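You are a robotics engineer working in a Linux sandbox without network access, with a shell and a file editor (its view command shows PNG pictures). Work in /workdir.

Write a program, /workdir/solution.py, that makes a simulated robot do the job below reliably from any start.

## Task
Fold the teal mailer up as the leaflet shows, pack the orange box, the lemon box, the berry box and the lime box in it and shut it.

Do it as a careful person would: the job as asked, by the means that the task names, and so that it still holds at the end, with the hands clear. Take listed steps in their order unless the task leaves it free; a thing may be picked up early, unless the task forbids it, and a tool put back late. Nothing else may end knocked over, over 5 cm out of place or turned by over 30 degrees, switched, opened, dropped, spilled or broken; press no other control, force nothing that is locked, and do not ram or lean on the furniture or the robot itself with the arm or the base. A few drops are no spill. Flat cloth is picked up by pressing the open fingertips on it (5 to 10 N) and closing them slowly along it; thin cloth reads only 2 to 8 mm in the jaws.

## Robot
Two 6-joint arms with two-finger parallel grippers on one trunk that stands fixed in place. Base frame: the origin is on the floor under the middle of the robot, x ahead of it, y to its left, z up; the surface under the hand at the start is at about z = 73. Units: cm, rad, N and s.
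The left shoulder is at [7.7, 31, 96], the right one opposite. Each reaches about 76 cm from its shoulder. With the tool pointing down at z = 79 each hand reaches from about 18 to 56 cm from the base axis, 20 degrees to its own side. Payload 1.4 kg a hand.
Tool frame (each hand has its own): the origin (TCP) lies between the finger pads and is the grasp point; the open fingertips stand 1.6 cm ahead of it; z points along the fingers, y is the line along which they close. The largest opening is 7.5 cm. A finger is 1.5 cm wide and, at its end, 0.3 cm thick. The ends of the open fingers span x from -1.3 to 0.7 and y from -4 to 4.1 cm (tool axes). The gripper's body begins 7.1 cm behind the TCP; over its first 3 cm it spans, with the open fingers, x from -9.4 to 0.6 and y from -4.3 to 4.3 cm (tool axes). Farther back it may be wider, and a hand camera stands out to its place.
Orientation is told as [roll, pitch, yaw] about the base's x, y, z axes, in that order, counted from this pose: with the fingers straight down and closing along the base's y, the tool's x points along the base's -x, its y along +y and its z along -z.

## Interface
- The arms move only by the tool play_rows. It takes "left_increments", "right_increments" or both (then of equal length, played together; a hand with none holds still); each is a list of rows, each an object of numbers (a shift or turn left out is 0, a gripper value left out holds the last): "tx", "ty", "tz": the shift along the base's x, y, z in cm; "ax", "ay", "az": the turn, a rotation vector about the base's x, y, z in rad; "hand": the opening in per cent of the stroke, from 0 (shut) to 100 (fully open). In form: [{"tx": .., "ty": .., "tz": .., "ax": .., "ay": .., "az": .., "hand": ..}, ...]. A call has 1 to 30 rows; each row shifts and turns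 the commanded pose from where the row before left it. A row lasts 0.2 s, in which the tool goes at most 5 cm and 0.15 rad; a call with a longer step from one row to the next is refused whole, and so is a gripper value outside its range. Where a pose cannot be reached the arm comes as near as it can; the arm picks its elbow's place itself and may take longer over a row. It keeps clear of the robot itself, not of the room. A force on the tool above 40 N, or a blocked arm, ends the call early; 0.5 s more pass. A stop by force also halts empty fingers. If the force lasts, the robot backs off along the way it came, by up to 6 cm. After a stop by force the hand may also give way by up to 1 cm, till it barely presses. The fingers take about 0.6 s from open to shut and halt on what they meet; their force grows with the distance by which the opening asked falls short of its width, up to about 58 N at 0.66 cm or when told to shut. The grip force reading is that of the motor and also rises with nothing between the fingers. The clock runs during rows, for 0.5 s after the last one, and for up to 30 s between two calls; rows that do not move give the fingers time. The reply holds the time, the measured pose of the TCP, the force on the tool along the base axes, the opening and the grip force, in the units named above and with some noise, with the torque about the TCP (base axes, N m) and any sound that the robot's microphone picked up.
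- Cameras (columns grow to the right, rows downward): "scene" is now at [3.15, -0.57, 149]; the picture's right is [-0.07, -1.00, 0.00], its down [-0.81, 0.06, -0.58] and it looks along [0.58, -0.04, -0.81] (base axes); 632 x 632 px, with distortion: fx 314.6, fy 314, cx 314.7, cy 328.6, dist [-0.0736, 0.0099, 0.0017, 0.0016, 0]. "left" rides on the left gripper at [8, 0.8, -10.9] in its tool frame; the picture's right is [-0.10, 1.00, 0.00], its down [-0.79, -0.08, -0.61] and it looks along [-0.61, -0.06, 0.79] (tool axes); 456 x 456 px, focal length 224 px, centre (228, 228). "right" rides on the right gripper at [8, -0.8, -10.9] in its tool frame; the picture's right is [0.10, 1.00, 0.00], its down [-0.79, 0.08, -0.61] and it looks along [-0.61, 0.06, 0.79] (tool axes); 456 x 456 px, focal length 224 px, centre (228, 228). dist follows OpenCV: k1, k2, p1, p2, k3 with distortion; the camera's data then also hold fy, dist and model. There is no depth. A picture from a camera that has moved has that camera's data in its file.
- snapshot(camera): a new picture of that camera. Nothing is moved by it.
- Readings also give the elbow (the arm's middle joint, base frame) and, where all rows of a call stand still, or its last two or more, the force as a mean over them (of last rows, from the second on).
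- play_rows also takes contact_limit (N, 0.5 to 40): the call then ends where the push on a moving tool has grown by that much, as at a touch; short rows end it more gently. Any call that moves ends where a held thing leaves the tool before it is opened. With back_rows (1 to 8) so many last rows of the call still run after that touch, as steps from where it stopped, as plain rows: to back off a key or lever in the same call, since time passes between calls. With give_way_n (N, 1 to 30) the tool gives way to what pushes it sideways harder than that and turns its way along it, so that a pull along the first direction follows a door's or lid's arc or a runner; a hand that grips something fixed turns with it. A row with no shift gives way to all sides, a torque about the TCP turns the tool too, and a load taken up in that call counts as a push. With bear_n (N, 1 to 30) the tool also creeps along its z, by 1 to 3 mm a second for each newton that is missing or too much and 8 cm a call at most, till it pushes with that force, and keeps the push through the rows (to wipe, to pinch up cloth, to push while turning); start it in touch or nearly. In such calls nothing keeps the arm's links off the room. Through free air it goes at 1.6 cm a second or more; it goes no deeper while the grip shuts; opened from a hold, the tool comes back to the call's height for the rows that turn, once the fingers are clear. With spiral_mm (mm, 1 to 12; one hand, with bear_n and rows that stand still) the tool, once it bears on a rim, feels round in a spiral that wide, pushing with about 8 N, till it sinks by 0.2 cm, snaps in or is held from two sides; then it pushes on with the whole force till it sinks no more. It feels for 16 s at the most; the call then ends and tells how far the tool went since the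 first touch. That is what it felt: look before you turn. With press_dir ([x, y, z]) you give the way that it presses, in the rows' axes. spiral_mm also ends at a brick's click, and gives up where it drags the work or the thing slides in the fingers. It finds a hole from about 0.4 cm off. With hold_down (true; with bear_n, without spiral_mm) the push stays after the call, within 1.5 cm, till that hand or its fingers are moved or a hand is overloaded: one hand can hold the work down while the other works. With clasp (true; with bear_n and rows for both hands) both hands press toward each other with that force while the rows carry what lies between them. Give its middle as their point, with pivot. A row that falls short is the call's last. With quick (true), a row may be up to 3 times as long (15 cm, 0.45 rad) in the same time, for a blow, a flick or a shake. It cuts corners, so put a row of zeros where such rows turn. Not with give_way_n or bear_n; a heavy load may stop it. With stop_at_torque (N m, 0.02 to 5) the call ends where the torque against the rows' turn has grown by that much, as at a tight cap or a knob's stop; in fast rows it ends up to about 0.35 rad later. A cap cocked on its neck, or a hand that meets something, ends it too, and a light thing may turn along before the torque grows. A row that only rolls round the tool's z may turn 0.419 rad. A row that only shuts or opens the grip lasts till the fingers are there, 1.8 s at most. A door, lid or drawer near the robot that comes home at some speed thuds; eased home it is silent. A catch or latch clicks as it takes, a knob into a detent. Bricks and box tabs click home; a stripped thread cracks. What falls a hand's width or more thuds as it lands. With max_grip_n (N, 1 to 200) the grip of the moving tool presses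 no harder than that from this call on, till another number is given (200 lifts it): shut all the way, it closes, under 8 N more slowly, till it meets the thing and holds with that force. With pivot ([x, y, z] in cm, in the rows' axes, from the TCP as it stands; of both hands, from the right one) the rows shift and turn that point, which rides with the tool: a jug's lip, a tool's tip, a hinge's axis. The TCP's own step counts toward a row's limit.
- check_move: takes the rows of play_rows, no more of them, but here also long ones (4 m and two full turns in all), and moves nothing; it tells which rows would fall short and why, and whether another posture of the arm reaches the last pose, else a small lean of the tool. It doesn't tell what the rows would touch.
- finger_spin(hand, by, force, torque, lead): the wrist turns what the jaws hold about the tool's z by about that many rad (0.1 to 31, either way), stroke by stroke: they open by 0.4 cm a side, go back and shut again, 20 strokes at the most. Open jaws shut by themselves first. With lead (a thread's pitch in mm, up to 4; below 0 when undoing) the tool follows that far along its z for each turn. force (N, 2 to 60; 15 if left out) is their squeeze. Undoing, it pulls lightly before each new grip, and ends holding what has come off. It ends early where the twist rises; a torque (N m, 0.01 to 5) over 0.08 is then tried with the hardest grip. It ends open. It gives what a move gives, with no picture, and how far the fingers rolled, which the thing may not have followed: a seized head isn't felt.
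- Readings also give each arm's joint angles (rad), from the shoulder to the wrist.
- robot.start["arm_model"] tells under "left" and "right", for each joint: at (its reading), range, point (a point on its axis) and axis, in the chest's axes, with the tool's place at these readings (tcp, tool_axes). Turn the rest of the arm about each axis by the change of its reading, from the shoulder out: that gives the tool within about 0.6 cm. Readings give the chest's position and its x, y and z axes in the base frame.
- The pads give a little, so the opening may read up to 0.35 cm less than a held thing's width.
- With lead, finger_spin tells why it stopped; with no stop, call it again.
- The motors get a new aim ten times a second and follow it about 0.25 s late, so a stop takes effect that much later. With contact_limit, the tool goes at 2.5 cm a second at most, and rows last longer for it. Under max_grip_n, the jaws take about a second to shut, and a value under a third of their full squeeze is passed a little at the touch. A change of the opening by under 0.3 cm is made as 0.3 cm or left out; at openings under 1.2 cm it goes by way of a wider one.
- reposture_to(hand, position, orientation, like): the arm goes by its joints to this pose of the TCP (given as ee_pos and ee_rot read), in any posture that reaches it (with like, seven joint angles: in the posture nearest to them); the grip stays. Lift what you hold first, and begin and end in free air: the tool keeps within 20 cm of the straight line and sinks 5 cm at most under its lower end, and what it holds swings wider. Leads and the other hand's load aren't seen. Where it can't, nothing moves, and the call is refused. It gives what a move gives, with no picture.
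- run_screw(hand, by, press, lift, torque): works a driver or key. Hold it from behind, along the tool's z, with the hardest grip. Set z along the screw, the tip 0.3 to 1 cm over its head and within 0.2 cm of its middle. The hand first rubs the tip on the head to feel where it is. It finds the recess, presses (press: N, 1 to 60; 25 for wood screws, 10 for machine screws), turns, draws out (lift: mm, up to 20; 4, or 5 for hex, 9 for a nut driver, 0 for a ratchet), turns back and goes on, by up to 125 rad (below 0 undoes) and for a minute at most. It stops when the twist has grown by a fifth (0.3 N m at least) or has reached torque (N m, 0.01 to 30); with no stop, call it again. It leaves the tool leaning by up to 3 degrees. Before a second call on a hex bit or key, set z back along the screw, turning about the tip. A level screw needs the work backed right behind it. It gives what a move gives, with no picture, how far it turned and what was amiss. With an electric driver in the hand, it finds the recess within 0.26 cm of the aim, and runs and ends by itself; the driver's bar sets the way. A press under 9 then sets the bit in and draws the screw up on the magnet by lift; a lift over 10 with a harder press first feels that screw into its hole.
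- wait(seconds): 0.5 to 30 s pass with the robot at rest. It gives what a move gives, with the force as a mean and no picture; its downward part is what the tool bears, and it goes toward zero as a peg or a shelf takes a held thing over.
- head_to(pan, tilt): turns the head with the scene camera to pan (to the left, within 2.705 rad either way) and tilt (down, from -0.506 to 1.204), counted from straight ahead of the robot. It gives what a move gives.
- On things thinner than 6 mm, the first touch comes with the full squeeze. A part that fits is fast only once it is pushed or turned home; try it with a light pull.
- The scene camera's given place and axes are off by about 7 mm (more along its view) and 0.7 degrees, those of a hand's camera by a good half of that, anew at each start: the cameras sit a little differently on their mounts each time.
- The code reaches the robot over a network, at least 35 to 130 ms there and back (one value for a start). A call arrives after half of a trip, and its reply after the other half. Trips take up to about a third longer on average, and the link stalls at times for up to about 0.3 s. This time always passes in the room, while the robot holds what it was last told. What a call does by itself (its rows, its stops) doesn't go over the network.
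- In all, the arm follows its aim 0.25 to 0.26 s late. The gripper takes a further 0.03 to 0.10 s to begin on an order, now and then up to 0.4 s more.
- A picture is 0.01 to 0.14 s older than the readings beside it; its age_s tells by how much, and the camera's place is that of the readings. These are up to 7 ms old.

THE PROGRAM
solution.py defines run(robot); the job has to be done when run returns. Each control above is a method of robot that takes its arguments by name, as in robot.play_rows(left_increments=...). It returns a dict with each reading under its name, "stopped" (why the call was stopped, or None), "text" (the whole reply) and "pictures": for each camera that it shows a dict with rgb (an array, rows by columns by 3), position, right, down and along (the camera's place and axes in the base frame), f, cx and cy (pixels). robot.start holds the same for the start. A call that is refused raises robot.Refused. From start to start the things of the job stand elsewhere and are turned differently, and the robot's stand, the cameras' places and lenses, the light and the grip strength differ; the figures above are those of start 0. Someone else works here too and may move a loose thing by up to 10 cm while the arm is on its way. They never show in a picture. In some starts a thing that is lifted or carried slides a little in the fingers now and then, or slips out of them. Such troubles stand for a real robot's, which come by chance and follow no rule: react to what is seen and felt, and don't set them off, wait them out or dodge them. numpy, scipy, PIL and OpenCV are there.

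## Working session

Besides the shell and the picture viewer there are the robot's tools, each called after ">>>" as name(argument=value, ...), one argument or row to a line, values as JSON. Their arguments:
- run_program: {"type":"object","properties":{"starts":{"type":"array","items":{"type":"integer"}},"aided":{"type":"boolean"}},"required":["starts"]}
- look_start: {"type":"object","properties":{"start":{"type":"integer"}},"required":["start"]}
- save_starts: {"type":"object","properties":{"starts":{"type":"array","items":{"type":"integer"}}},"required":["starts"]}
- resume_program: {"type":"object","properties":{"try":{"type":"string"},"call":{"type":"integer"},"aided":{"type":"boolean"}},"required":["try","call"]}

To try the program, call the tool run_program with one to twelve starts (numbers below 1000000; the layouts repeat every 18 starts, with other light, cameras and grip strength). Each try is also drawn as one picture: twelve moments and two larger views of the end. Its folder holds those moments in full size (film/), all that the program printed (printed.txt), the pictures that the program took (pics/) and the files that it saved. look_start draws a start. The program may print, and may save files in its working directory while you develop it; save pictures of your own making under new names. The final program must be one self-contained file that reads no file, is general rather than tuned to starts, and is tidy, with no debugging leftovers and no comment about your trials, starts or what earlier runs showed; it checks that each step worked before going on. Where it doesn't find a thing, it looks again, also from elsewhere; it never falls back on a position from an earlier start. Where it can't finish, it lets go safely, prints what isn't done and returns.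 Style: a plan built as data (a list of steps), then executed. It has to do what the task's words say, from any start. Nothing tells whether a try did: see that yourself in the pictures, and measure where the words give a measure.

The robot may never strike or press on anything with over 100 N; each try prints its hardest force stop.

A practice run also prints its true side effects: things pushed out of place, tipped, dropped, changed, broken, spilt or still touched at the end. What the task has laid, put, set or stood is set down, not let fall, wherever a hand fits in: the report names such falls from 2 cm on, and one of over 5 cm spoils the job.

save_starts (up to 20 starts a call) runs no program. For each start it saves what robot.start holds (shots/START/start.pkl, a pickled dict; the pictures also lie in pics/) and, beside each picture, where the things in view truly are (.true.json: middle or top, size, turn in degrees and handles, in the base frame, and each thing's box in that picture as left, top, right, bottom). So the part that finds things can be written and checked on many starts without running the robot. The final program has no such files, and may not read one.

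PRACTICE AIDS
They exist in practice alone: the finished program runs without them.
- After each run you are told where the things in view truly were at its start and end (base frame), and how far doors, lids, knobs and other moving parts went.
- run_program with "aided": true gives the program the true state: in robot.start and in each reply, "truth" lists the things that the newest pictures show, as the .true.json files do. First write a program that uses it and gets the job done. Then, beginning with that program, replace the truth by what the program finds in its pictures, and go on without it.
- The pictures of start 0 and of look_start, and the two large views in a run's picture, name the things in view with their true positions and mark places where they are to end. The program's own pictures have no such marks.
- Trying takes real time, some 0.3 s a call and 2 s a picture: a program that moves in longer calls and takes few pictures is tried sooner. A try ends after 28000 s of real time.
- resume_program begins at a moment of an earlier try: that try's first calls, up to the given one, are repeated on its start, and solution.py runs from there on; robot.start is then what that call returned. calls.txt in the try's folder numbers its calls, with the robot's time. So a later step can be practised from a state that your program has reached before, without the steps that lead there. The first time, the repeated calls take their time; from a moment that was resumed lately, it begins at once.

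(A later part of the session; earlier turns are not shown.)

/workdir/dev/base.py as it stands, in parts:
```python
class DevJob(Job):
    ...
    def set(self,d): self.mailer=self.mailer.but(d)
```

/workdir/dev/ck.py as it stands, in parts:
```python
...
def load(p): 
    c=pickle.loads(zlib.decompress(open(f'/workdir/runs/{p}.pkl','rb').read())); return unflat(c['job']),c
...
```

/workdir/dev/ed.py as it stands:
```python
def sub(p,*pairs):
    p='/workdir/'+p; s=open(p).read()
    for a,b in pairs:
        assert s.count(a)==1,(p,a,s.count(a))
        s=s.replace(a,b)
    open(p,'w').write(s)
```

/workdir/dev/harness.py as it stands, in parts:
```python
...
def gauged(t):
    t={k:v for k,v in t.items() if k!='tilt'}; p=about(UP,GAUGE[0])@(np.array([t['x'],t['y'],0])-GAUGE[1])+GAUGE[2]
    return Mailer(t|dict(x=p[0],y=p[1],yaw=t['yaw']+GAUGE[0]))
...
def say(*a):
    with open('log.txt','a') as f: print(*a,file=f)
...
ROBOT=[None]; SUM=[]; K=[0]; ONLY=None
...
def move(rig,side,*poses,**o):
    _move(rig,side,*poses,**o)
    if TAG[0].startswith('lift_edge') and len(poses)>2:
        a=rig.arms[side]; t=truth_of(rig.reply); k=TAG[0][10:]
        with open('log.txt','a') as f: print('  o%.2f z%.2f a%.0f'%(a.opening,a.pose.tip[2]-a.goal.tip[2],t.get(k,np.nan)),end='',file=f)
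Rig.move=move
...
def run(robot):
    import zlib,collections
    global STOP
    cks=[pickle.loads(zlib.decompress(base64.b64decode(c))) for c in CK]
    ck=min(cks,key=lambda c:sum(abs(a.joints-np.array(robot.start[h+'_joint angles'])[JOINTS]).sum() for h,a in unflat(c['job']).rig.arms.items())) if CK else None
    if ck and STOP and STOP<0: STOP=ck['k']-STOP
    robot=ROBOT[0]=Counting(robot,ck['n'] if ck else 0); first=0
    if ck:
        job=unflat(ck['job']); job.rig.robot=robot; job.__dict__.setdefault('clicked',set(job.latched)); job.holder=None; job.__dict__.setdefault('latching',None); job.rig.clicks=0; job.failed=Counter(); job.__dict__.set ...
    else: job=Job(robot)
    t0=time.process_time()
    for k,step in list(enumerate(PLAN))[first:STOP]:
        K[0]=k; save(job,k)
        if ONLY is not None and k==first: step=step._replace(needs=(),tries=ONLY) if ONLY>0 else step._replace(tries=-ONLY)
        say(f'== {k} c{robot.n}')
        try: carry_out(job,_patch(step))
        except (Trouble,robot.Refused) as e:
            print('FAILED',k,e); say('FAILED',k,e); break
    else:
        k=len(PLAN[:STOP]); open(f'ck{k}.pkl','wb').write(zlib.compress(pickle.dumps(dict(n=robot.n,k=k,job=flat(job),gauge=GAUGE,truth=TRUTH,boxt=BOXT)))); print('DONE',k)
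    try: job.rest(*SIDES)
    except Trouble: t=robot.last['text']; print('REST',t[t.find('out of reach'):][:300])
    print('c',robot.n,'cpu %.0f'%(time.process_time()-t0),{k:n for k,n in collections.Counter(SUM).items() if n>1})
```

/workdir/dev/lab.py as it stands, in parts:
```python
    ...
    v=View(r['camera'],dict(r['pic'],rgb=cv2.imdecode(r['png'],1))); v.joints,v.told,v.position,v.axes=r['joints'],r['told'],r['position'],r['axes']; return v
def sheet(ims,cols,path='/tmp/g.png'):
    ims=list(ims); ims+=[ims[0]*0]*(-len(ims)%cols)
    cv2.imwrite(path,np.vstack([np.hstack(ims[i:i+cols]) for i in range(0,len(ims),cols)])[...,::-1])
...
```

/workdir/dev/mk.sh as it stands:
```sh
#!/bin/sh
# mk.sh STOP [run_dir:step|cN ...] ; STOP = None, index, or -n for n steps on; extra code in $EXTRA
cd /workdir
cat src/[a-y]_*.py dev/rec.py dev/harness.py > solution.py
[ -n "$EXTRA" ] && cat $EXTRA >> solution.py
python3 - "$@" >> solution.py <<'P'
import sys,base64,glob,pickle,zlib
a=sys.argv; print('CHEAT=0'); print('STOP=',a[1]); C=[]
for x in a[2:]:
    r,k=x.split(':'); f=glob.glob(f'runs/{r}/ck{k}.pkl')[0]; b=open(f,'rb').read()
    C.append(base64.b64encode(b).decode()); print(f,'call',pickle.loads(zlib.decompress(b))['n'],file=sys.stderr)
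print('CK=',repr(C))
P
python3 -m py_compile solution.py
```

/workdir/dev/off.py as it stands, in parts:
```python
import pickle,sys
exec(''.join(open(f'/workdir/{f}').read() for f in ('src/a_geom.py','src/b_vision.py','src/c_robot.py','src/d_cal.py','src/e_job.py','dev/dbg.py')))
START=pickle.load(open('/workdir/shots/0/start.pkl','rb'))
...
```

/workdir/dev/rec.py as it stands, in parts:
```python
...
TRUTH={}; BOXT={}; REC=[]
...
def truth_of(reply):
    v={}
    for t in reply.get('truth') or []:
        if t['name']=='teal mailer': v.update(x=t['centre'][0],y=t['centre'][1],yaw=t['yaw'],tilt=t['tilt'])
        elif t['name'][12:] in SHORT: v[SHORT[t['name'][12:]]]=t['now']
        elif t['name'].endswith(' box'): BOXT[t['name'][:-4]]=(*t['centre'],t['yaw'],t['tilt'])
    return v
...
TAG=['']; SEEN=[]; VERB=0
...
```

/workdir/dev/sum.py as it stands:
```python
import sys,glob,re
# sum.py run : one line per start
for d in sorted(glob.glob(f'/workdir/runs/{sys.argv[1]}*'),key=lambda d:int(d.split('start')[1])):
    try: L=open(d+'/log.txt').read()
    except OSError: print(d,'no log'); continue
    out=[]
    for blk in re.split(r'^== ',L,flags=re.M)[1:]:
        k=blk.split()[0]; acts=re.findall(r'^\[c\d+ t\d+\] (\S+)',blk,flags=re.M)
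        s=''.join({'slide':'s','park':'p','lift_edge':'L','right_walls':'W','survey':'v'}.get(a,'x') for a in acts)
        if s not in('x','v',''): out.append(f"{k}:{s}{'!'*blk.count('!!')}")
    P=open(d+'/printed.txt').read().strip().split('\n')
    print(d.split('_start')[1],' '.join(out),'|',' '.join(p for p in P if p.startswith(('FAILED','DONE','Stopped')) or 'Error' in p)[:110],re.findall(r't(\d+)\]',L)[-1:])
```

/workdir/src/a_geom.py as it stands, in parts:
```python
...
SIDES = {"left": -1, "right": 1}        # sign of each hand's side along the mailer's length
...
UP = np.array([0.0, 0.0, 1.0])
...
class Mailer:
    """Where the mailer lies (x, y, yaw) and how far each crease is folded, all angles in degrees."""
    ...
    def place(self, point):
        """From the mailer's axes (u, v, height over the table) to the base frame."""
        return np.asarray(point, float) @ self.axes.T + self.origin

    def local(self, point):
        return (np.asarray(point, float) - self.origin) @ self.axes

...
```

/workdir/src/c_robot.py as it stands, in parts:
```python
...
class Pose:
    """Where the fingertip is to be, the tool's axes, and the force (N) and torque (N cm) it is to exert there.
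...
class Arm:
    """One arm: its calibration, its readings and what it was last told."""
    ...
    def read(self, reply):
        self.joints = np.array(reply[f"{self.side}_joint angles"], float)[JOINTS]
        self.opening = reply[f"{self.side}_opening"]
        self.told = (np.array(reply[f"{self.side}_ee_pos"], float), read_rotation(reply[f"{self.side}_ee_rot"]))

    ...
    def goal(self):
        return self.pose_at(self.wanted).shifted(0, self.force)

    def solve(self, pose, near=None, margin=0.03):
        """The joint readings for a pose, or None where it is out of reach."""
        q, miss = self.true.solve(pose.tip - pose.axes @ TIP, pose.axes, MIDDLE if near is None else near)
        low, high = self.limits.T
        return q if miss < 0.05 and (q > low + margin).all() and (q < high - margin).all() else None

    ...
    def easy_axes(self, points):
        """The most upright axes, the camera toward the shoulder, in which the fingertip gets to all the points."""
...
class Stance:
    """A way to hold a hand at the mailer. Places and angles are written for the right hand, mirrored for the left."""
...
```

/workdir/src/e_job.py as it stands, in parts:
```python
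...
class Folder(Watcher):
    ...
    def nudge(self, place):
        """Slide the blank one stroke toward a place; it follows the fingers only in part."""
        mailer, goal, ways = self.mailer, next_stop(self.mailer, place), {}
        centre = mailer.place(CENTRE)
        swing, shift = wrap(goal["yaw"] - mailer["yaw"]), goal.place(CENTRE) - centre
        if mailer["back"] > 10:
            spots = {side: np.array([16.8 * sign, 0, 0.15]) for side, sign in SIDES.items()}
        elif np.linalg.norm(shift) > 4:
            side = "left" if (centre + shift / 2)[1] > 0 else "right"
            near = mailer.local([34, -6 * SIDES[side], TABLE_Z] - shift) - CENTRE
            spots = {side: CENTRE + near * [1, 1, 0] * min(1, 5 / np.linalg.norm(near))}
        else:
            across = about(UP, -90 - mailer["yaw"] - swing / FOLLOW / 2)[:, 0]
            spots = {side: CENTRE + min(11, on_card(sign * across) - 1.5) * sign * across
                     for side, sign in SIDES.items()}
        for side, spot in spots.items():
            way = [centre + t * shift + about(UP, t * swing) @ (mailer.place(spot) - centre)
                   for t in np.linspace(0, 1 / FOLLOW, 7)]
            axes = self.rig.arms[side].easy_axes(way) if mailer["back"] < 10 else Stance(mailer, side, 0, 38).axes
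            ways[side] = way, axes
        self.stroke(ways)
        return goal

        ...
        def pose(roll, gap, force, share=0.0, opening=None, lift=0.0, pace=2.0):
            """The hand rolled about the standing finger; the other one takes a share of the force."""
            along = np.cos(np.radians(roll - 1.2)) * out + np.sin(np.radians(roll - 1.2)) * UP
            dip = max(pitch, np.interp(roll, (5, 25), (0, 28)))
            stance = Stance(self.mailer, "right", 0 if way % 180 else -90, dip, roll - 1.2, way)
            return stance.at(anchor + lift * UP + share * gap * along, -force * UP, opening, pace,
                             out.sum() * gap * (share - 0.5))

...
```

View /workdir/runs/181_start101/film.png

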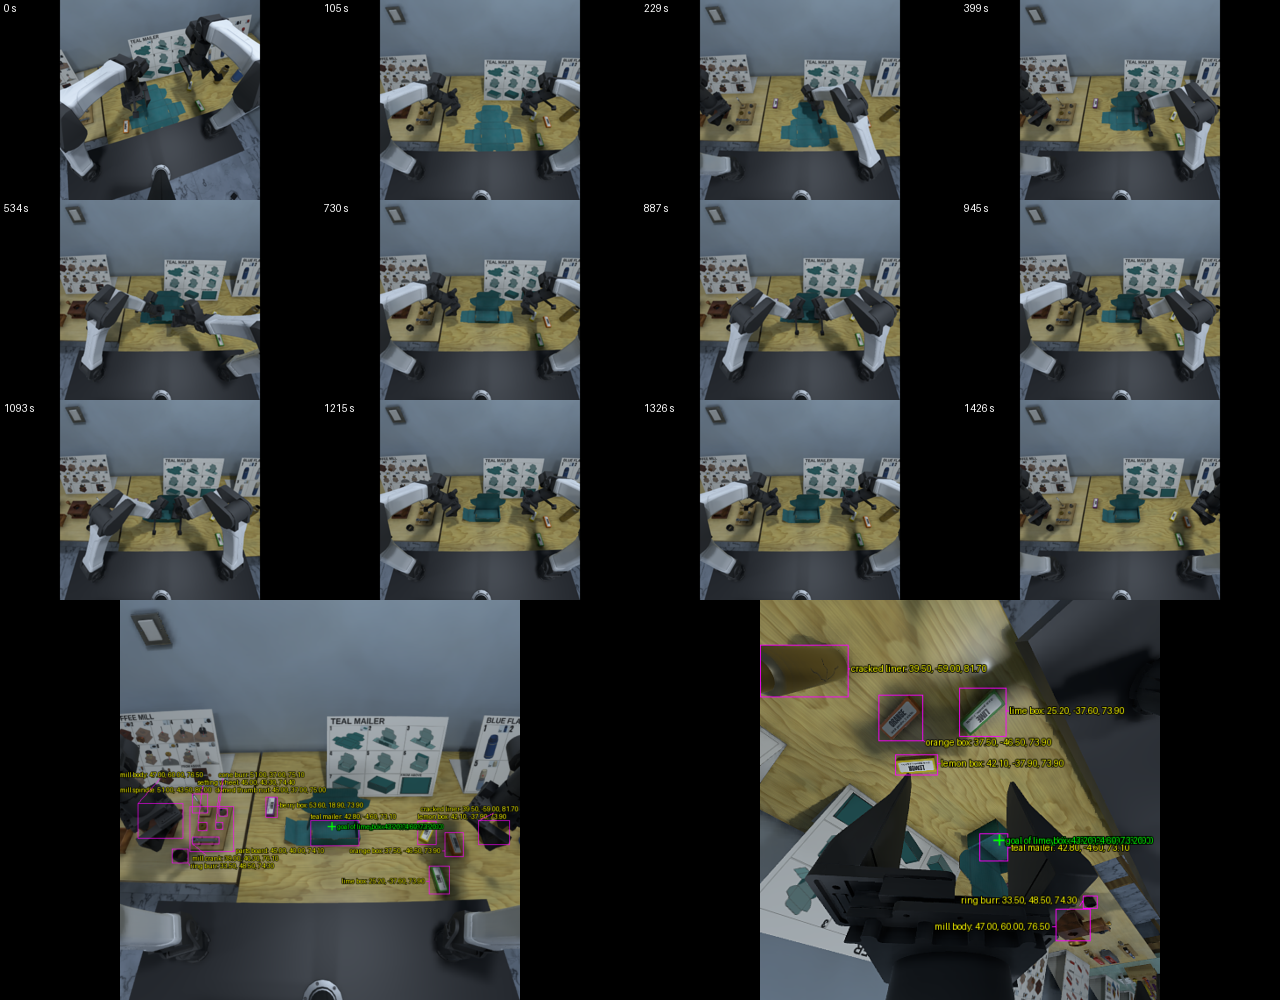

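```bash
cd /workdir; cat > dev/pics.py <<'E'
import sys,glob,cv2,numpy as np
# pics.py run_dir cols size name...
a=sys.argv; cols,size=int(a[2]),int(a[3]); ims=[]
for n in a[4:]:
    f=glob.glob(f'/workdir/runs/{a[1]}/pics/{n}*.png')[0]; im=cv2.imread(f)
    if 'scene' in f: im=im[230:470,195:435]
    im=(255*(cv2.resize(im,(size,size),interpolation=cv2.INTER_CUBIC)/255)**.7).astype(np.uint8); cv2.putText(im,f.split('/')[-1][:-4],(3,14),0,.5,(0,0,255),1); ims.append(im)
while len(ims)%cols: ims.append(0*ims[0])
cv2.imwrite('/tmp/g.png',np.vstack([np.hstack(ims[k:k+cols]) for k in range(0,len(ims),cols)]))
E
python3 dev/pics.py 181_start103 4 330 132 133 134 139 170 171 172 179; ls runs/181_start101/pics | grep png | tail -45 | tr '\n' ' '; sed -n '545,640p' runs/181_start101/calls.txt | sed 's/ s play_rows//' | tr '\n' ';'
```

```text
391_left.png 392_right.png 399_scene.png 408_scene.png 409_left.png 410_right.png 417_scene.png 426_scene.png 427_left.png 428_right.png 433_scene.png 452_scene.png 453_left.png 454_right.png 492_scene.png 493_left.png 494_right.png 499_scene.png 508_scene.png 509_left.png 510_right.png 515_scene.png 564_scene.png 565_left.png 566_right.png 572_scene.png 622_scene.png 623_left.png 624_right.png 630_scene.png 684_scene.png 685_left.png 686_right.png 692_scene.png 700_scene.png 701_left.png 702_right.png 708_scene.png 757_scene.png 758_left.png 759_right.png 765_scene.png 814_scene.png 815_left.png 816_right.png 545 1054.9;546 1055.8;547 1057.4;548 1060.0;549 1061.6;550 1063.7;551 1065.4;552 1066.6;553 1067.3;554 1069.9;555 1071.7;556 1073.6;557 1075.4;558 1076.4;559 1077.1;560 1079.7;561 1081.5;562 1083.4;563 1085.2;564 1086.2;565 1086.9;566 1087.7;567 1088.6;568 1091.2;569 1092.9;570 1094.9;571 1096.7;572 1097.6;573 1098.5;574 1099.2;575 1100.1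;576 1102.7;577 1104.4;578 1106.4;579 1108.1;580 1110.1;581 1112.9;582 1116.1;583 1119.0;584 1119.1 s snapshot;585 1119.2 s snapshot;586 1119.2 s snapshot;587 1126.0;588 1127.5;589 1128.3;590 1129.0;591 1129.8;592 1129.8 s snapshot;593 1131.4;594 1134.2;595 1136.3;596 1137.0;597 1137.8;598 1138.5;599 1140.9;600 1142.9;601 1145.5;602 1148.1;603 1149.0;604 1150.6;605 1153.2;606 1155.0;607 1157.0;608 1158.8;609 1160.3;610 1161.0;611 1161.8;612 1162.5;613 1165.1;614 1166.9;615 1168.8;616 1170.6;617 1171.5;618 1172.3;619 1173.1;620 1173.8;621 1176.4;622 1178.2;623 1180.1;624 1181.9;625 1182.8;626 1183.6;627 1184.3;628 1185.2;629 1187.8;630 1189.5;631 1191.5;632 1193.3;633 1194.2;634 1195.0;635 1195.7;636 1196.5;637 1199.1;638 1200.8;639 1202.8;640 1204.5;
```

View /tmp/g.png

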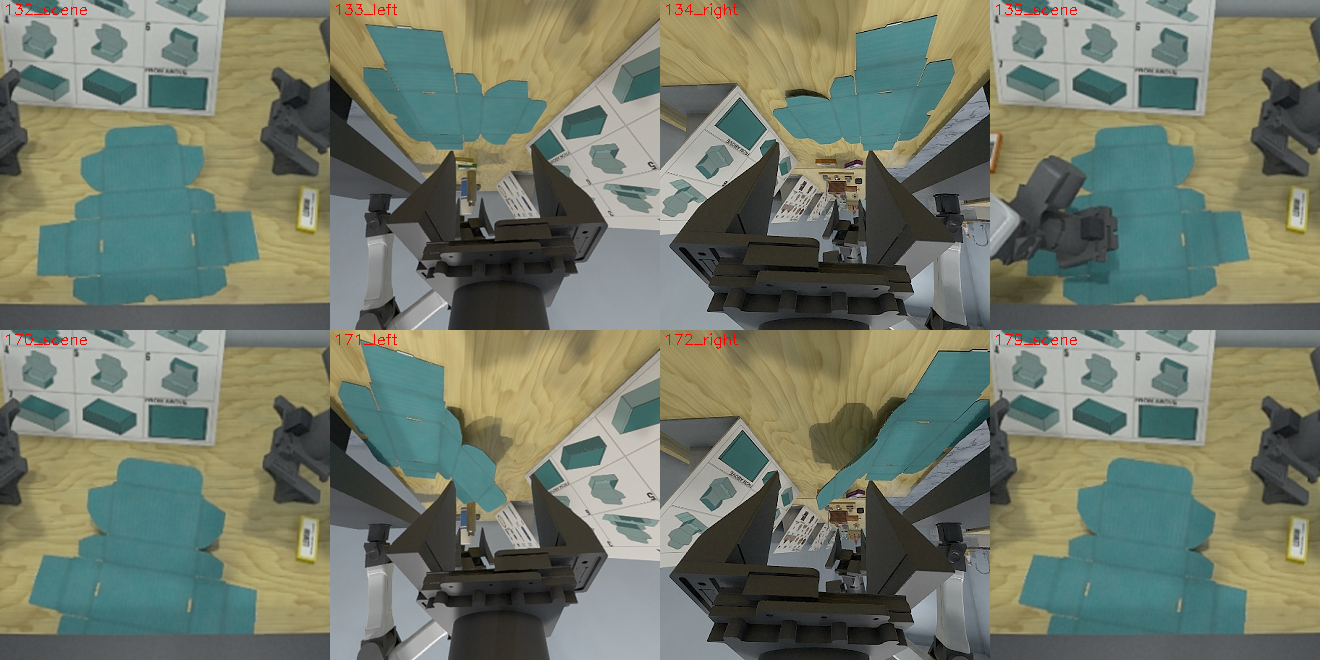

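```bash
cd /workdir; python3 dev/pics.py 181_start101 4 330 493 509 508 515 565 564 623 685 701 758 815 814; sed -n '455,545p' runs/181_start101/calls.txt | sed 's/ s play_rows//' | tr '\n' ';'
```

```text
455 906.8 s reposture_to;456 906.8 s snapshot;457 906.9 s snapshot;458 906.9 s snapshot;459 911.7;460 914.5;461 915.8;462 916.6;463 916.6 s snapshot;464 918.2;465 920.2;466 921.6;467 923.5;468 925.5;469 930.0 s wait;470 932.6;471 935.5;472 935.6 s snapshot;473 935.7 s snapshot;474 935.7 s snapshot;475 941.4;476 943.0;477 943.7;478 944.5;479 944.5 s snapshot;480 946.1;481 949.4;482 951.2;483 951.9;484 952.7;485 955.0;486 957.0;487 959.7;488 962.3;489 963.2;490 964.8;491 967.4;492 969.0;493 970.7;494 972.5;495 973.6;496 974.4;497 975.1;498 975.9;499 978.5;500 980.2;501 982.2;502 984.0;503 984.9;504 985.7;505 986.5;506 989.1;507 990.9;508 992.8;509 994.6;510 995.6;511 998.1;512 999.9;513 1002.4;514 1004.2;515 1005.1;516 1005.9;517 1006.6;518 1007.5;519 1010.0;520 1011.8;521 1013.8;522 1015.6;523 1017.6;524 1020.4;525 1023.4;526 1026.4;527 1026.4 s snapshot;528 1026.5 s snapshot;529 1026.5 s snapshot;530 1032.8;531 1034.5;532 1035.2;533 1036.0;534 1036.7;535 1036.8 s snapshot;536 1038.4;537 1041.2;538 1043.2;539 1044.1;540 1044.8;541 1045.6;542 1047.7;543 1049.7;544 1052.3;545 1054.9;
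```

View /tmp/g.png

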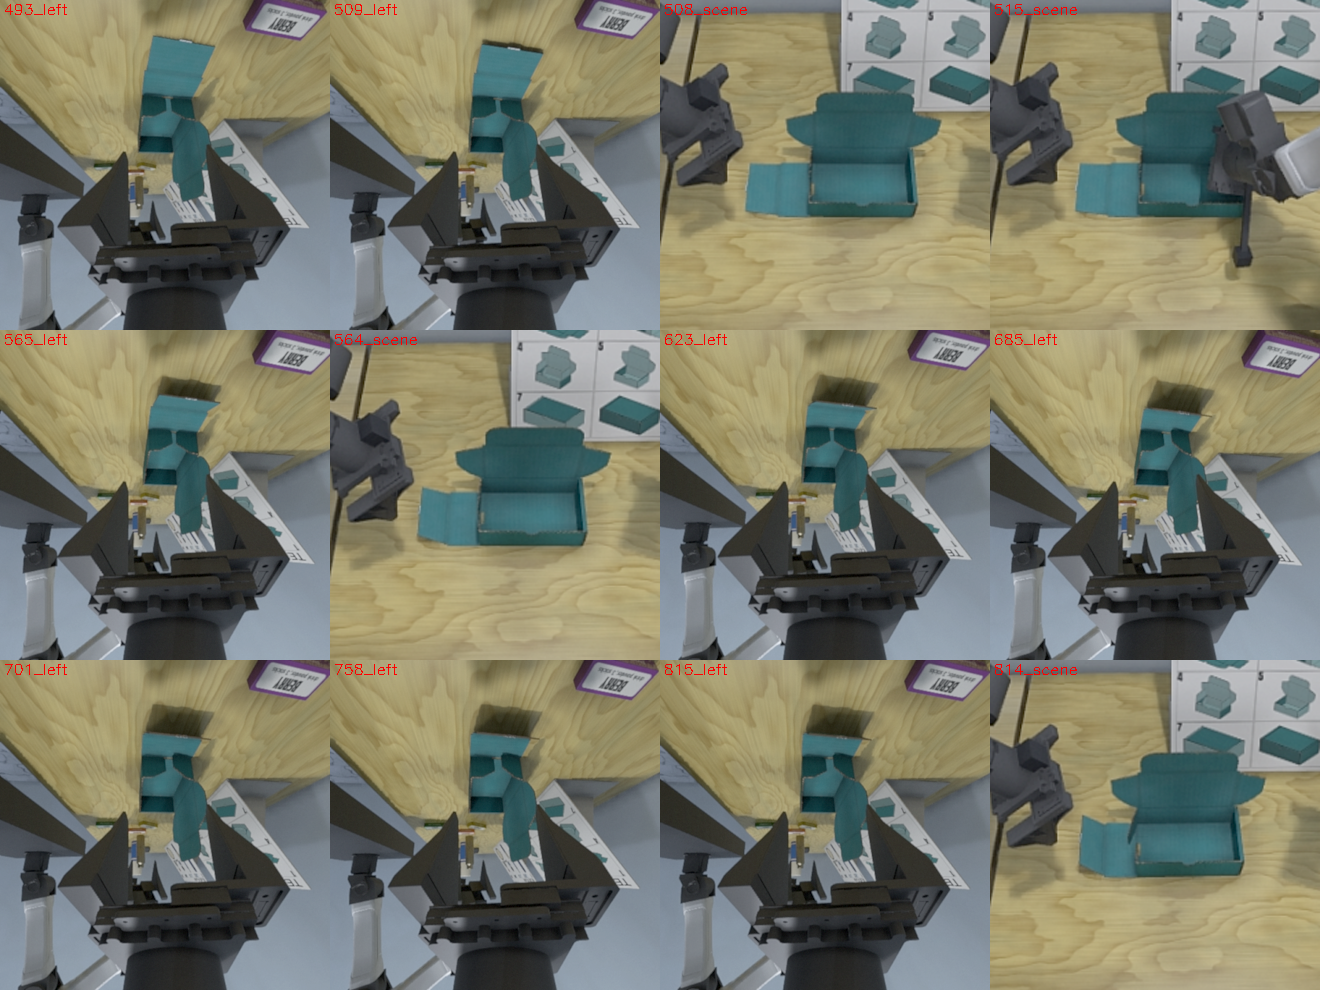

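```bash
cd /workdir; python3 - <<'E'
exec(open('/workdir/dev/ed.py').read())
sub('dev/harness.py',
('''    if TAG[0].startswith('lift_edge') and len(poses)>2:
        a=rig.arms[side]; t=truth_of(rig.reply); k=TAG[0][10:]
''','''    if TAG[0].startswith(('latch_side','raise_back')) and TRUTH and (side==TAG[0][11:] or TAG[0][0]=='r'):
        a=rig.arms[side]; m=gauged(TRUTH); f=lambda v,p=1:','.join(f'{x:.{p}f}' for x in v); S=[SIDES[side],1,1]
        ks=[f'{side} {p}' for p in('outer','rim','inner','front ear','back ear')] if TAG[0][0]=='l' else ['back','lid','x','y','yaw']
        say('   .',ROBOT[0].n,side[0],f(m.local(a.pose.tip)*S),'e'+f((a.pose.tip-a.goal.tip)@m.axes*S),f'o{a.opening:.1f}','F'+f(np.array(rig.reply[side+'_contact_force'])@m.axes*S,0),'/'.join(f'{m[k]:.0f}' for k in ks))
    if TAG[0].startswith(('lift_edge','lift_side')) and len(poses)>2:
        a=rig.arms[side]; t=truth_of(rig.reply); k=TAG[0][10:]+' inner'*('side' in TAG[0])
'''),
("job.__dict__.setdefault('lifted',set());","job.__dict__.setdefault('lifted',set()); job.__dict__.setdefault('bent',set());"))
sub('dev/sum.py',("'lift_edge':'L',","'lift_edge':'L','lift_side':'L',"))
sub('src/e_job.py',
('''        if mailer["back"] > 10:
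            spots = {side: np.array([16.8 * sign, 0, 0.15]) for side, sign in SIDES.items()}
''','''        if mailer["back"] > 10:
            v = np.clip(30 - mailer["x"], 0, 3.4)
            spots = {side: np.array([16.8 * sign, v, 0.15]) for side, sign in SIDES.items()}
'''),
('''            axes = self.rig.arms[side].easy_axes(way) if mailer["back"] < 10 else Stance(mailer, side, 0, 38).axes
            ways[side] = way, axes
''','''            leaning = Stance(mailer, side, 0, 38, np.clip(4 * (28 - way[0][0]), 0, 28), -90)
            ways[side] = way, self.rig.arms[side].easy_axes(way) if mailer["back"] < 10 else leaning.axes
'''))
E
cat > /tmp/t.py <<'E'
import sys,pickle; sys.path.insert(0,'/workdir')
exec(''.join(open(f).read() for f in sorted(__import__('glob').glob('/workdir/src/[a-y]_*.py'))))
st=pickle.load(open('/workdir/shots/1008/start.pkl','rb')); arms={s:Arm(st,s) for s in SIDES}
for x,y,yaw in((25.2,3.1,-100),(23,0,-80),(22,-5,-110),(28,-5,-90),(31,2,-90)):
    m=Mailer({'x':x,'y':y,'yaw':yaw}); v=np.clip(30-x,0,3.4)
    for s,g in SIDES.items():
        p=m.place([16.8*g,v,.15]); ax=Stance(m,s,0,38,np.clip(4*(28-p[0]),0,28),-90).axes
        print(x,yaw,s,p.round(1),[(round(Pose(p+d,ax).room,1),arms[s].solve(Pose(p+d,ax)) is not None) for d in(0,7*UP,np.array([12,0,0]))], round(Pose(m.place([16.8*g,0,.15]),Stance(m,s,0,38).axes).room,1))
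E
python3 /tmp/t.py; sh dev/mk.sh 15
```

```text
25.2 -100 left [31.5 19.1 73.2] [(np.float64(6.4), True), (np.float64(7.0), True), (np.float64(18.4), True)] 3.0
25.2 -100 right [ 25.6 -14.   73.2] [(np.float64(1.3), True), (np.float64(1.4), True), (np.float64(13.3), True)] -3.0
23 -80 left [23.4 17.1 73.2] [(np.float64(0.1), True), (np.float64(0.2), True), (np.float64(12.1), True)] -5.2
23 -80 right [ 29.3 -16.   73.2] [(np.float64(4.2), True), (np.float64(4.9), True), (np.float64(16.2), True)] 0.8
22 -110 left [30.9  9.6 73.2] [(np.float64(5.7), True), (np.float64(7.0), True), (np.float64(17.7), True)] 2.5
22 -110 right [ 19.4 -21.9  73.2] [(np.float64(-3.8), True), (np.float64(-3.8), True), (np.float64(8.2), True)] -7.4
28 -90 left [30.  11.8 73.2] [(np.float64(5.1), True), (np.float64(5.1), True), (np.float64(17.1), True)] 3.1
28 -90 right [ 30.  -21.8  73.2] [(np.float64(5.1), True), (np.float64(5.1), True), (np.float64(17.1), True)] 3.1
31 -90 left [31.  18.8 73.2] [(np.float64(6.1), True), (np.float64(6.1), True), (np.float64(18.1), True)] 6.1
31 -90 right [ 31.  -14.8  73.2] [(np.float64(6.1), True), (np.float64(6.1), True), (np.float64(18.1), True)] 6.1
```

>>> run_program(
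  starts=[101,103],
  aided=true,
)

```text
start 101: the program ran to its end; ended at 977 s after 492 calls; force stops 0; side effects: none; picture: runs/182_start101/film.png
truly, at the start (base frame, cm): teal mailer middle [28.3, -8.4, 73.1], turned -90.0 degrees; orange box middle [26.4, 13.1, 73.9], turned -13.0 degrees; teal mailer inside top [28.7, -8.3, 73.2], turned -90.0 degrees; lemon box middle [42.1, -37.9, 73.9], turned -35.0 degrees; berry box middle [43.9, 6.7, 74.0], turned 130.0 degrees; lime box middle [25.2, -37.6, 73.9], turned 4.0 degrees; teal mailer left outer wall middle [28.3, 2.4, 73.1], turned to 0.0 degrees (shut 90.0, open 0.0); teal mailer left wall top middle [28.2, 5.2, 73.1], turned to 0.0 degrees (shut 90.0, open 0.0); teal mailer left front ear middle [21.0, 1.8, 73.1], turned to -0.0 degrees (shut 90.0, open 0.0); teal mailer left inner wall middle [28.2, 7.8, 73.1], turned to 0.0 degrees (shut 90.0, open 0.0); teal mailer left back ear middle [35.5, 1.8, 73.1], turned to 0.0 degrees (shut 90.0, open 0.0); teal mailer front wall middle [20.9, -8.4, 73.1], turned to -0.0 degrees (shut 90.0, open 0.0); teal mailer back wall middle [35.7, -8.3, 73.1], turned to -0.0 degrees (shut 90.0, open 0.0); teal mailer left lid wing middle [43.1, 1.0, 73.1], turned to -0.0 degrees (shut 90.0, open 0.0); teal mailer lid middle [43.0, -8.3, 73.1], turned to -0.0 degrees (shut 90.0, open 0.0); teal mailer right inner wall middle [28.3, -24.5, 73.1], turned to -0.0 degrees (shut 90.0, open 0.0)
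truly, at the end (base frame, cm): teal mailer middle [43.1, -4.9, 73.1], turned -90.0 degrees; orange box middle [38.0, -46.7, 73.9], turned 180.0 degrees; teal mailer inside top [43.5, -4.9, 73.2], turned -90.0 degrees; lemon box middle [42.1, -37.9, 73.9], turned -35.0 degrees; berry box middle [53.9, 19.1, 73.9], turned 178.0 degrees; lime box middle [25.2, -37.6, 73.9], turned 4.0 degrees; mill crank middle [39.0, 40.3, 76.1], turned -90.0 degrees; ring burr middle [33.5, 48.5, 74.3], turned -120.0 degrees; cracked liner middle [39.5, -59.0, 81.7], turned 90.0 degrees; domed thumb nut middle [45.0, 37.0, 75.0], turned 90.0 degrees; mill spindle middle [51.0, 43.5, 80.0], turned 90.0 degrees; setting wheel middle [45.0, 43.3, 74.4], turned 90.0 degrees; parts board middle [45.0, 40.0, 74.1], turned -90.0 degrees; cone burr middle [51.0, 37.0, 75.1], turned 90.0 degrees; mill body middle [47.0, 60.0, 76.5], turned -90.0 degrees; flask cup middle [37.5, -75.0, 89.6], turned -90.0 degrees
truly, parts that move: teal mailer left outer wall turns from 90 (shut) to 0 (open) degrees: 0 at the start, -2 to 90.5 on the way, 89.5 at the end; teal mailer left wall top turns from 90 (shut) to 0 (open) degrees: 0 at the start, -0.8 to 103.7 on the way, 92 at the end; teal mailer left front ear turns from 90 (shut) to 0 (open) degrees: -0 at the start, -27.7 to 152.6 on the way, 89.4 at the end; teal mailer left inner wall turns from 90 (shut) to 0 (open) degrees: 0 at the start, 0 to 107.1 on the way, 87.2 at the end; teal mailer left back ear turns from 90 (shut) to 0 (open) degrees: 0 at the start, -8.5 to 150.1 on the way, 89.4 at the end; teal mailer front wall turns from 90 (shut) to 0 (open) degrees: -0 at the start, -0 to 149.6 on the way, 90.8 at the end; teal mailer back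 wall turns from 90 (shut) to 0 (open) degrees: -0 at the start, -0.2 to 144.7 on the way, 89.3 at the end; teal mailer left lid wing turns from 90 (shut) to 0 (open) degrees: -0 at the start, -0 to 0.3 on the way, 0.1 at the end
DONE 15
c 492 cpu 116 {'survey': 2, 'park': 2, 'lift_edge right wing': 2, 'lift_edge right front ear': 2, 'lift_side right': 3}

start 103: the program ran to its end; ended at 858 s after 436 calls; force stops 0; side effects: none; picture: runs/182_start103/film.png
truly, at the start (base frame, cm): teal mailer middle [25.4, 5.1, 73.1], turned -85.0 degrees; orange box middle [48.3, 23.4, 73.9], turned -137.0 degrees; teal mailer inside top [25.8, 5.2, 73.2], turned -85.0 degrees; lemon box middle [35.0, -25.8, 73.9], turned -14.0 degrees; berry box middle [36.1, 34.0, 73.9], turned -129.0 degrees; lime box middle [54.0, -22.0, 73.9], turned -68.0 degrees; teal mailer right inner wall middle [26.7, -11.0, 73.1], turned to -0.0 degrees (shut 90.0, open 0.0); teal mailer right back ear middle [33.4, -4.4, 73.1], turned to 0.0 degrees (shut 90.0, open 0.0); teal mailer right wall top middle [26.5, -8.3, 73.1], turned to -0.0 degrees (shut 90.0, open 0.0); teal mailer left back ear middle [31.7, 15.8, 73.1], turned to 0.0 degrees (shut 90.0, open 0.0); teal mailer left outer wall middle [24.5, 15.9, 73.1], turned to -0.0 degrees (shut 90.0, open 0.0); teal mailer right lid wing middle [40.9, -2.9, 73.1], turned to 0.0 degrees (shut 90.0, open 0.0); teal mailer left wall top middle [24.3, 18.6, 73.1], turned to -0.0 degrees (shut 90.0, open 0.0); teal mailer right outer wall middle [26.3, -5.6, 73.1], turned to -0.0 degrees (shut 90.0, open 0.0); teal mailer left inner wall middle [24.0, 21.3, 73.1], turned to -0.0 degrees (shut 90.0, open 0.0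); teal mailer back wall middle [32.8, 5.8, 73.1], turned to -0.0 degrees (shut 90.0, open 0.0)
truly, at the end (base frame, cm): teal mailer middle [41.9, 0.9, 73.1], turned -89.0 degrees; orange box middle [48.1, 32.4, 73.9], turned -142.0 degrees; teal mailer inside top [42.3, 0.9, 73.2], turned -89.0 degrees; lemon box middle [35.0, -25.8, 73.9], turned -14.0 degrees; berry box middle [36.1, 34.0, 73.9], turned -129.0 degrees; lime box middle [36.8, -33.3, 73.9], turned 0.0 degrees; cracked liner middle [39.5, -44.0, 81.7], turned 90.0 degrees; flask cup middle [37.5, -60.0, 89.6], turned -90.0 degrees; flask casing middle [37.5, -60.0, 80.5], turned -90.0 degrees; mill crank middle [39.0, 55.3, 76.1], turned -90.0 degrees; domed thumb nut middle [45.0, 52.0, 75.0], turned 90.0 degrees; ring burr middle [33.5, 63.5, 74.3], turned -120.0 degrees; parts board middle [45.0, 55.0, 74.1], turned -90.0 degrees; cone burr middle [51.0, 52.0, 75.1], turned 90.0 degrees; teal mailer left lid wing middle [46.8, 10.2, 83.0], turned to 0.1 degrees (shut 90.0, open 0.0); teal mailer right lid wing middle [47.0, -8.3, 83.0], turned to 0.4 degrees (shut 90.0, open 0.0)
truly, parts that move: teal mailer right inner wall turns from 90 (shut) to 0 (open) degrees: -0 at the start, -0 to 108.7 on the way, 89.8 at the end; teal mailer right back ear turns from 90 (shut) to 0 (open) degrees: 0 at the start, -7.7 to 146.3 on the way, 89.4 at the end; teal mailer right wall top turns from 90 (shut) to 0 (open) degrees: -0 at the start, -0.1 to 101.6 on the way, 89.4 at the end; teal mailer left back ear turns from 90 (shut) to 0 (open) degrees: 0 at the start, -7.7 to 141.4 on the way, 89.4 at the end; teal mailer left outer wall turns from 90 (shut) to 0 (open) degrees: -0 at the start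, -1.8 to 90.5 on the way, 89.5 at the end; teal mailer right lid wing turns from 90 (shut) to 0 (open) degrees: 0 at the start, -19.5 to 40.3 on the way, 0.4 at the end; teal mailer left wall top turns from 90 (shut) to 0 (open) degrees: -0 at the start, -1.2 to 102.8 on the way, 95 at the end; teal mailer right outer wall turns from 90 (shut) to 0 (open) degrees: -0 at the start, -0.2 to 90.6 on the way, 89.4 at the end
move the boxes aside: the box is not in the jaws
lift the right front ear's edge: a pose was out of reach
DONE 15
c 436 cpu 100 {'survey': 2, 'park': 2}
```

```bash
cd /workdir; python3 dev/sum.py 182; sed -n '/^== 5/,/^== 6/p' runs/182_start103/log.txt | cut -c1-200;  sed -n '/^== 13/,$p' runs/182_start101/log.txt | cut -c1-200 | head -90
```

```text
101 1:pps 4:LL 6:s 8:LLx 13:LLLWx 14:Lx | DONE 15 ['912']
103 1:pps! 4:L 6:s 8:Lx! 13:LWx 14:Lx | DONE 15 ['787']
== 5 c107
[c107 t205] raise_back
   . 114 l 6.2,-2.5,-0.0 e0.6,-0.6,-0.5 o0.0 F1,-0,15 0/0/31/2/-86
   . 121 r 5.7,3.5,8.3 e-0.1,-0.0,0.1 o0.0 F-0,5,-2 43/6/31/2/-83
   . 123 r 6.5,11.9,5.5 e-0.2,0.1,0.2 o0.0 F0,-4,0 52/1/31/2/-83
   . 131 l 17.3,-0.3,-0.1 e0.6,-0.9,-0.6 o7.5 F1,-4,26 52/1/31/2/-83
   . 133 r 4.8,0.1,4.0 e-0.4,0.5,0.7 o0.0 F-1,3,1 143/7/31/2/-83
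   . 135 r 14.5,6.1,8.2 e-0.0,0.2,0.5 o0.0 F-2,-4,1 144/6/31/2/-83
     -> back=86 lid=0 lfe=6 lbe=3 rbe=1 rw=24 yaw=-84 ERR lbe+4
== 6 c141
== 13 c328
[c328 t678] lift_side right
  o7.48 z-0.46 a0  o6.81 z-0.42 a1  o5.34 z-0.72 a0  o4.03 z-0.88 a0  o7.51 z0.09 a0     -> rfe=88 rr=-0 ri=-0 rw=2 ERR lbe+5
[c345 t709] lift_side right
  o7.48 z-0.41 a0  o6.81 z-0.42 a0  o5.39 z-0.74 a1  o4.06 z-0.97 a1  o7.48 z0.18 a1     -> lfe=93 rr=1 ri=1 rw=-0 y=-4.8 ERR lbe+5
[c362 t738] lift_side right
  o7.48 z-0.40 a1  o6.79 z-0.46 a0  o6.53 z-0.71 a9  o6.18 z-0.53 a15  o5.39 z-0.62 a24  o7.45 z0.14 a11     -> lfe=91 lr=3 li=2 rfe=85 rr=4 ri=4 y=-4.4 ERR lbe+5 rr+4 ri-7
[c378 t768] right_walls
     -> front=93 back=87 rfe=87 ERR lbe+5 rr+4 ri-7
[c405 t818] latch_side right
   . 416 r 17.1,-1.0,0.2 e0.2,0.1,-0.1 o0.0 F1,1,-1 1/3/19/89/84
   . 417 r 14.7,-1.1,3.2 e0.1,-0.0,0.1 o0.0 F3,1,-1 16/10/28/89/84
   . 418 r 12.2,-0.6,5.7 e-0.0,-0.0,0.0 o0.0 F2,1,-1 50/7/23/89/84
   . 419 r 8.1,-0.6,6.8 e-0.1,-0.1,0.0 o0.0 F1,2,-0 86/6/21/89/89
   . 420 r 8.8,-0.6,6.2 e-0.2,-0.1,0.1 o2.2 F0,2,0 88/5/20/89/89
   . 421 r 8.0,-0.8,5.4 e-0.1,-0.2,0.0 o3.2 F1,1,2 90/25/34/90/90
   . 422 r 7.4,-0.7,4.6 e0.0,-0.1,-0.1 o2.9 F0,0,1 89/70/33/89/89
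   . 423 r 6.8,-0.3,3.8 e0.1,0.3,0.1 o2.9 F1,-1,2 87/88/37/89/89
   . 424 r 6.8,-0.1,2.3 e-0.1,0.5,0.3 o2.5 F2,-2,2 90/101/46/90/91
   . 425 r 7.1,0.6,0.2 e-0.1,-0.1,-0.3 o2.5 F-1,-1,2 90/103/56/90/91
   . 426 r 7.0,0.7,1.1 e-0.2,0.0,-0.2 o2.5 F-0,-1,-2 90/102/54/90/90
   . 430 r 7.9,0.9,1.5 e0.0,0.2,0.3 o0.6 F-1,1,-1 90/73/108/90/90
   . 431 r 8.0,1.0,1.4 e0.1,0.2,0.2 o0.6 F-2,2,0 90/73/107/90/89
     STOP 432 stopped in row 7 (right hand): the arm was blocked; the comm ([41.94, -12.68, 74.57], [1.8, 0.4, 1.6], 0.64)
     heard 432 click
   . 434 r 7.1,0.5,0.8 e-0.2,-0.1,0.0 o2.4 F1,-1,1 89/93/86/89/89
   . 435 r 7.9,-4.0,8.7 e0.1,-0.3,-0.2 o2.4 F-1,3,0 89/93/86/89/89
     -> back=89 tuck=6 lfe=80 rfe=91 rbe=93 ro=86 rr=89 ri=89 rw=4 x=42.4 ERR lfe-10 lbe+5 rr-4
== 14 c443
[c443 t883] lift_side left
  o7.45 z-0.37 a0  o7.13 z-0.43 a0  o7.08 z-0.55 a7  o6.76 z-0.56 a13  o5.65 z-0.60 a21  o7.51 z0.02 a12     -> front=94 lbe=92 lr=6 li=6 rbe=90 ro=90 y=-5.1 ERR lfe-9 lr+5 li-6
[c459 t912] latch_side left
   . 467 l 17.2,-0.8,0.1 e0.3,0.2,-0.2 o0.0 F1,3,-1 3/4/16/90/88
   . 468 l 14.7,-1.2,3.0 e0.0,-0.2,-0.0 o0.0 F1,1,-2 21/9/22/90/88
   . 469 l 12.1,-0.6,5.8 e-0.2,-0.1,0.1 o0.0 F1,2,-1 55/6/17/90/88
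   . 470 l 8.2,-0.4,6.9 e-0.1,0.0,0.1 o0.0 F-1,2,-1 90/5/16/90/89
   . 471 l 8.7,-0.4,6.3 e-0.3,0.1,0.3 o2.2 F-1,1,-0 90/6/18/90/90
   . 472 l 8.0,-0.3,5.6 e-0.2,0.1,0.2 o3.1 F1,2,0 90/32/29/90/90
   . 473 l 7.4,-0.4,4.7 e0.0,0.1,-0.1 o2.8 F1,-1,2 90/73/27/90/90
   . 474 l 7.0,-0.3,3.9 e0.2,0.3,0.3 o3.1 F2,-1,2 90/92/27/90/90
   . 475 l 7.2,-0.1,2.6 e0.1,0.4,0.6 o2.5 F2,-2,2 90/104/41/90/90
   . 476 l 7.5,0.5,0.3 e0.2,-0.3,-0.2 o2.5 F2,-2,4 90/103/55/90/90
   . 477 l 7.4,0.6,1.1 e0.1,-0.1,-0.3 o2.5 F-1,1,-2 90/103/54/90/90
   . 481 l 8.4,0.8,1.5 e0.4,0.1,0.2 o0.6 F-0,0,-2 90/73/107/90/90
   . 482 l 8.3,0.7,1.4 e0.3,-0.0,0.1 o0.6 F-1,0,-1 90/73/107/90/90
     heard 483 click
   . 483 l 8.3,-0.4,-0.1 e0.3,-1.1,-1.5 o0.6 F-2,2,13 90/93/87/89/89
   . 484 l 7.3,1.0,1.0 e-0.1,0.3,0.2 o2.4 F2,-1,1 90/92/87/89/89
   . 485 l 7.5,-3.2,9.3 e-0.5,0.4,0.5 o2.4 F-2,3,-1 90/92/87/89/89
     -> back=91 lid=-3 tuck=5 lfe=90 lbe=94 lo=84 lr=87 li=87 rw=0 ERR tuck+4 lbe+4 lo-6 lr-5
```

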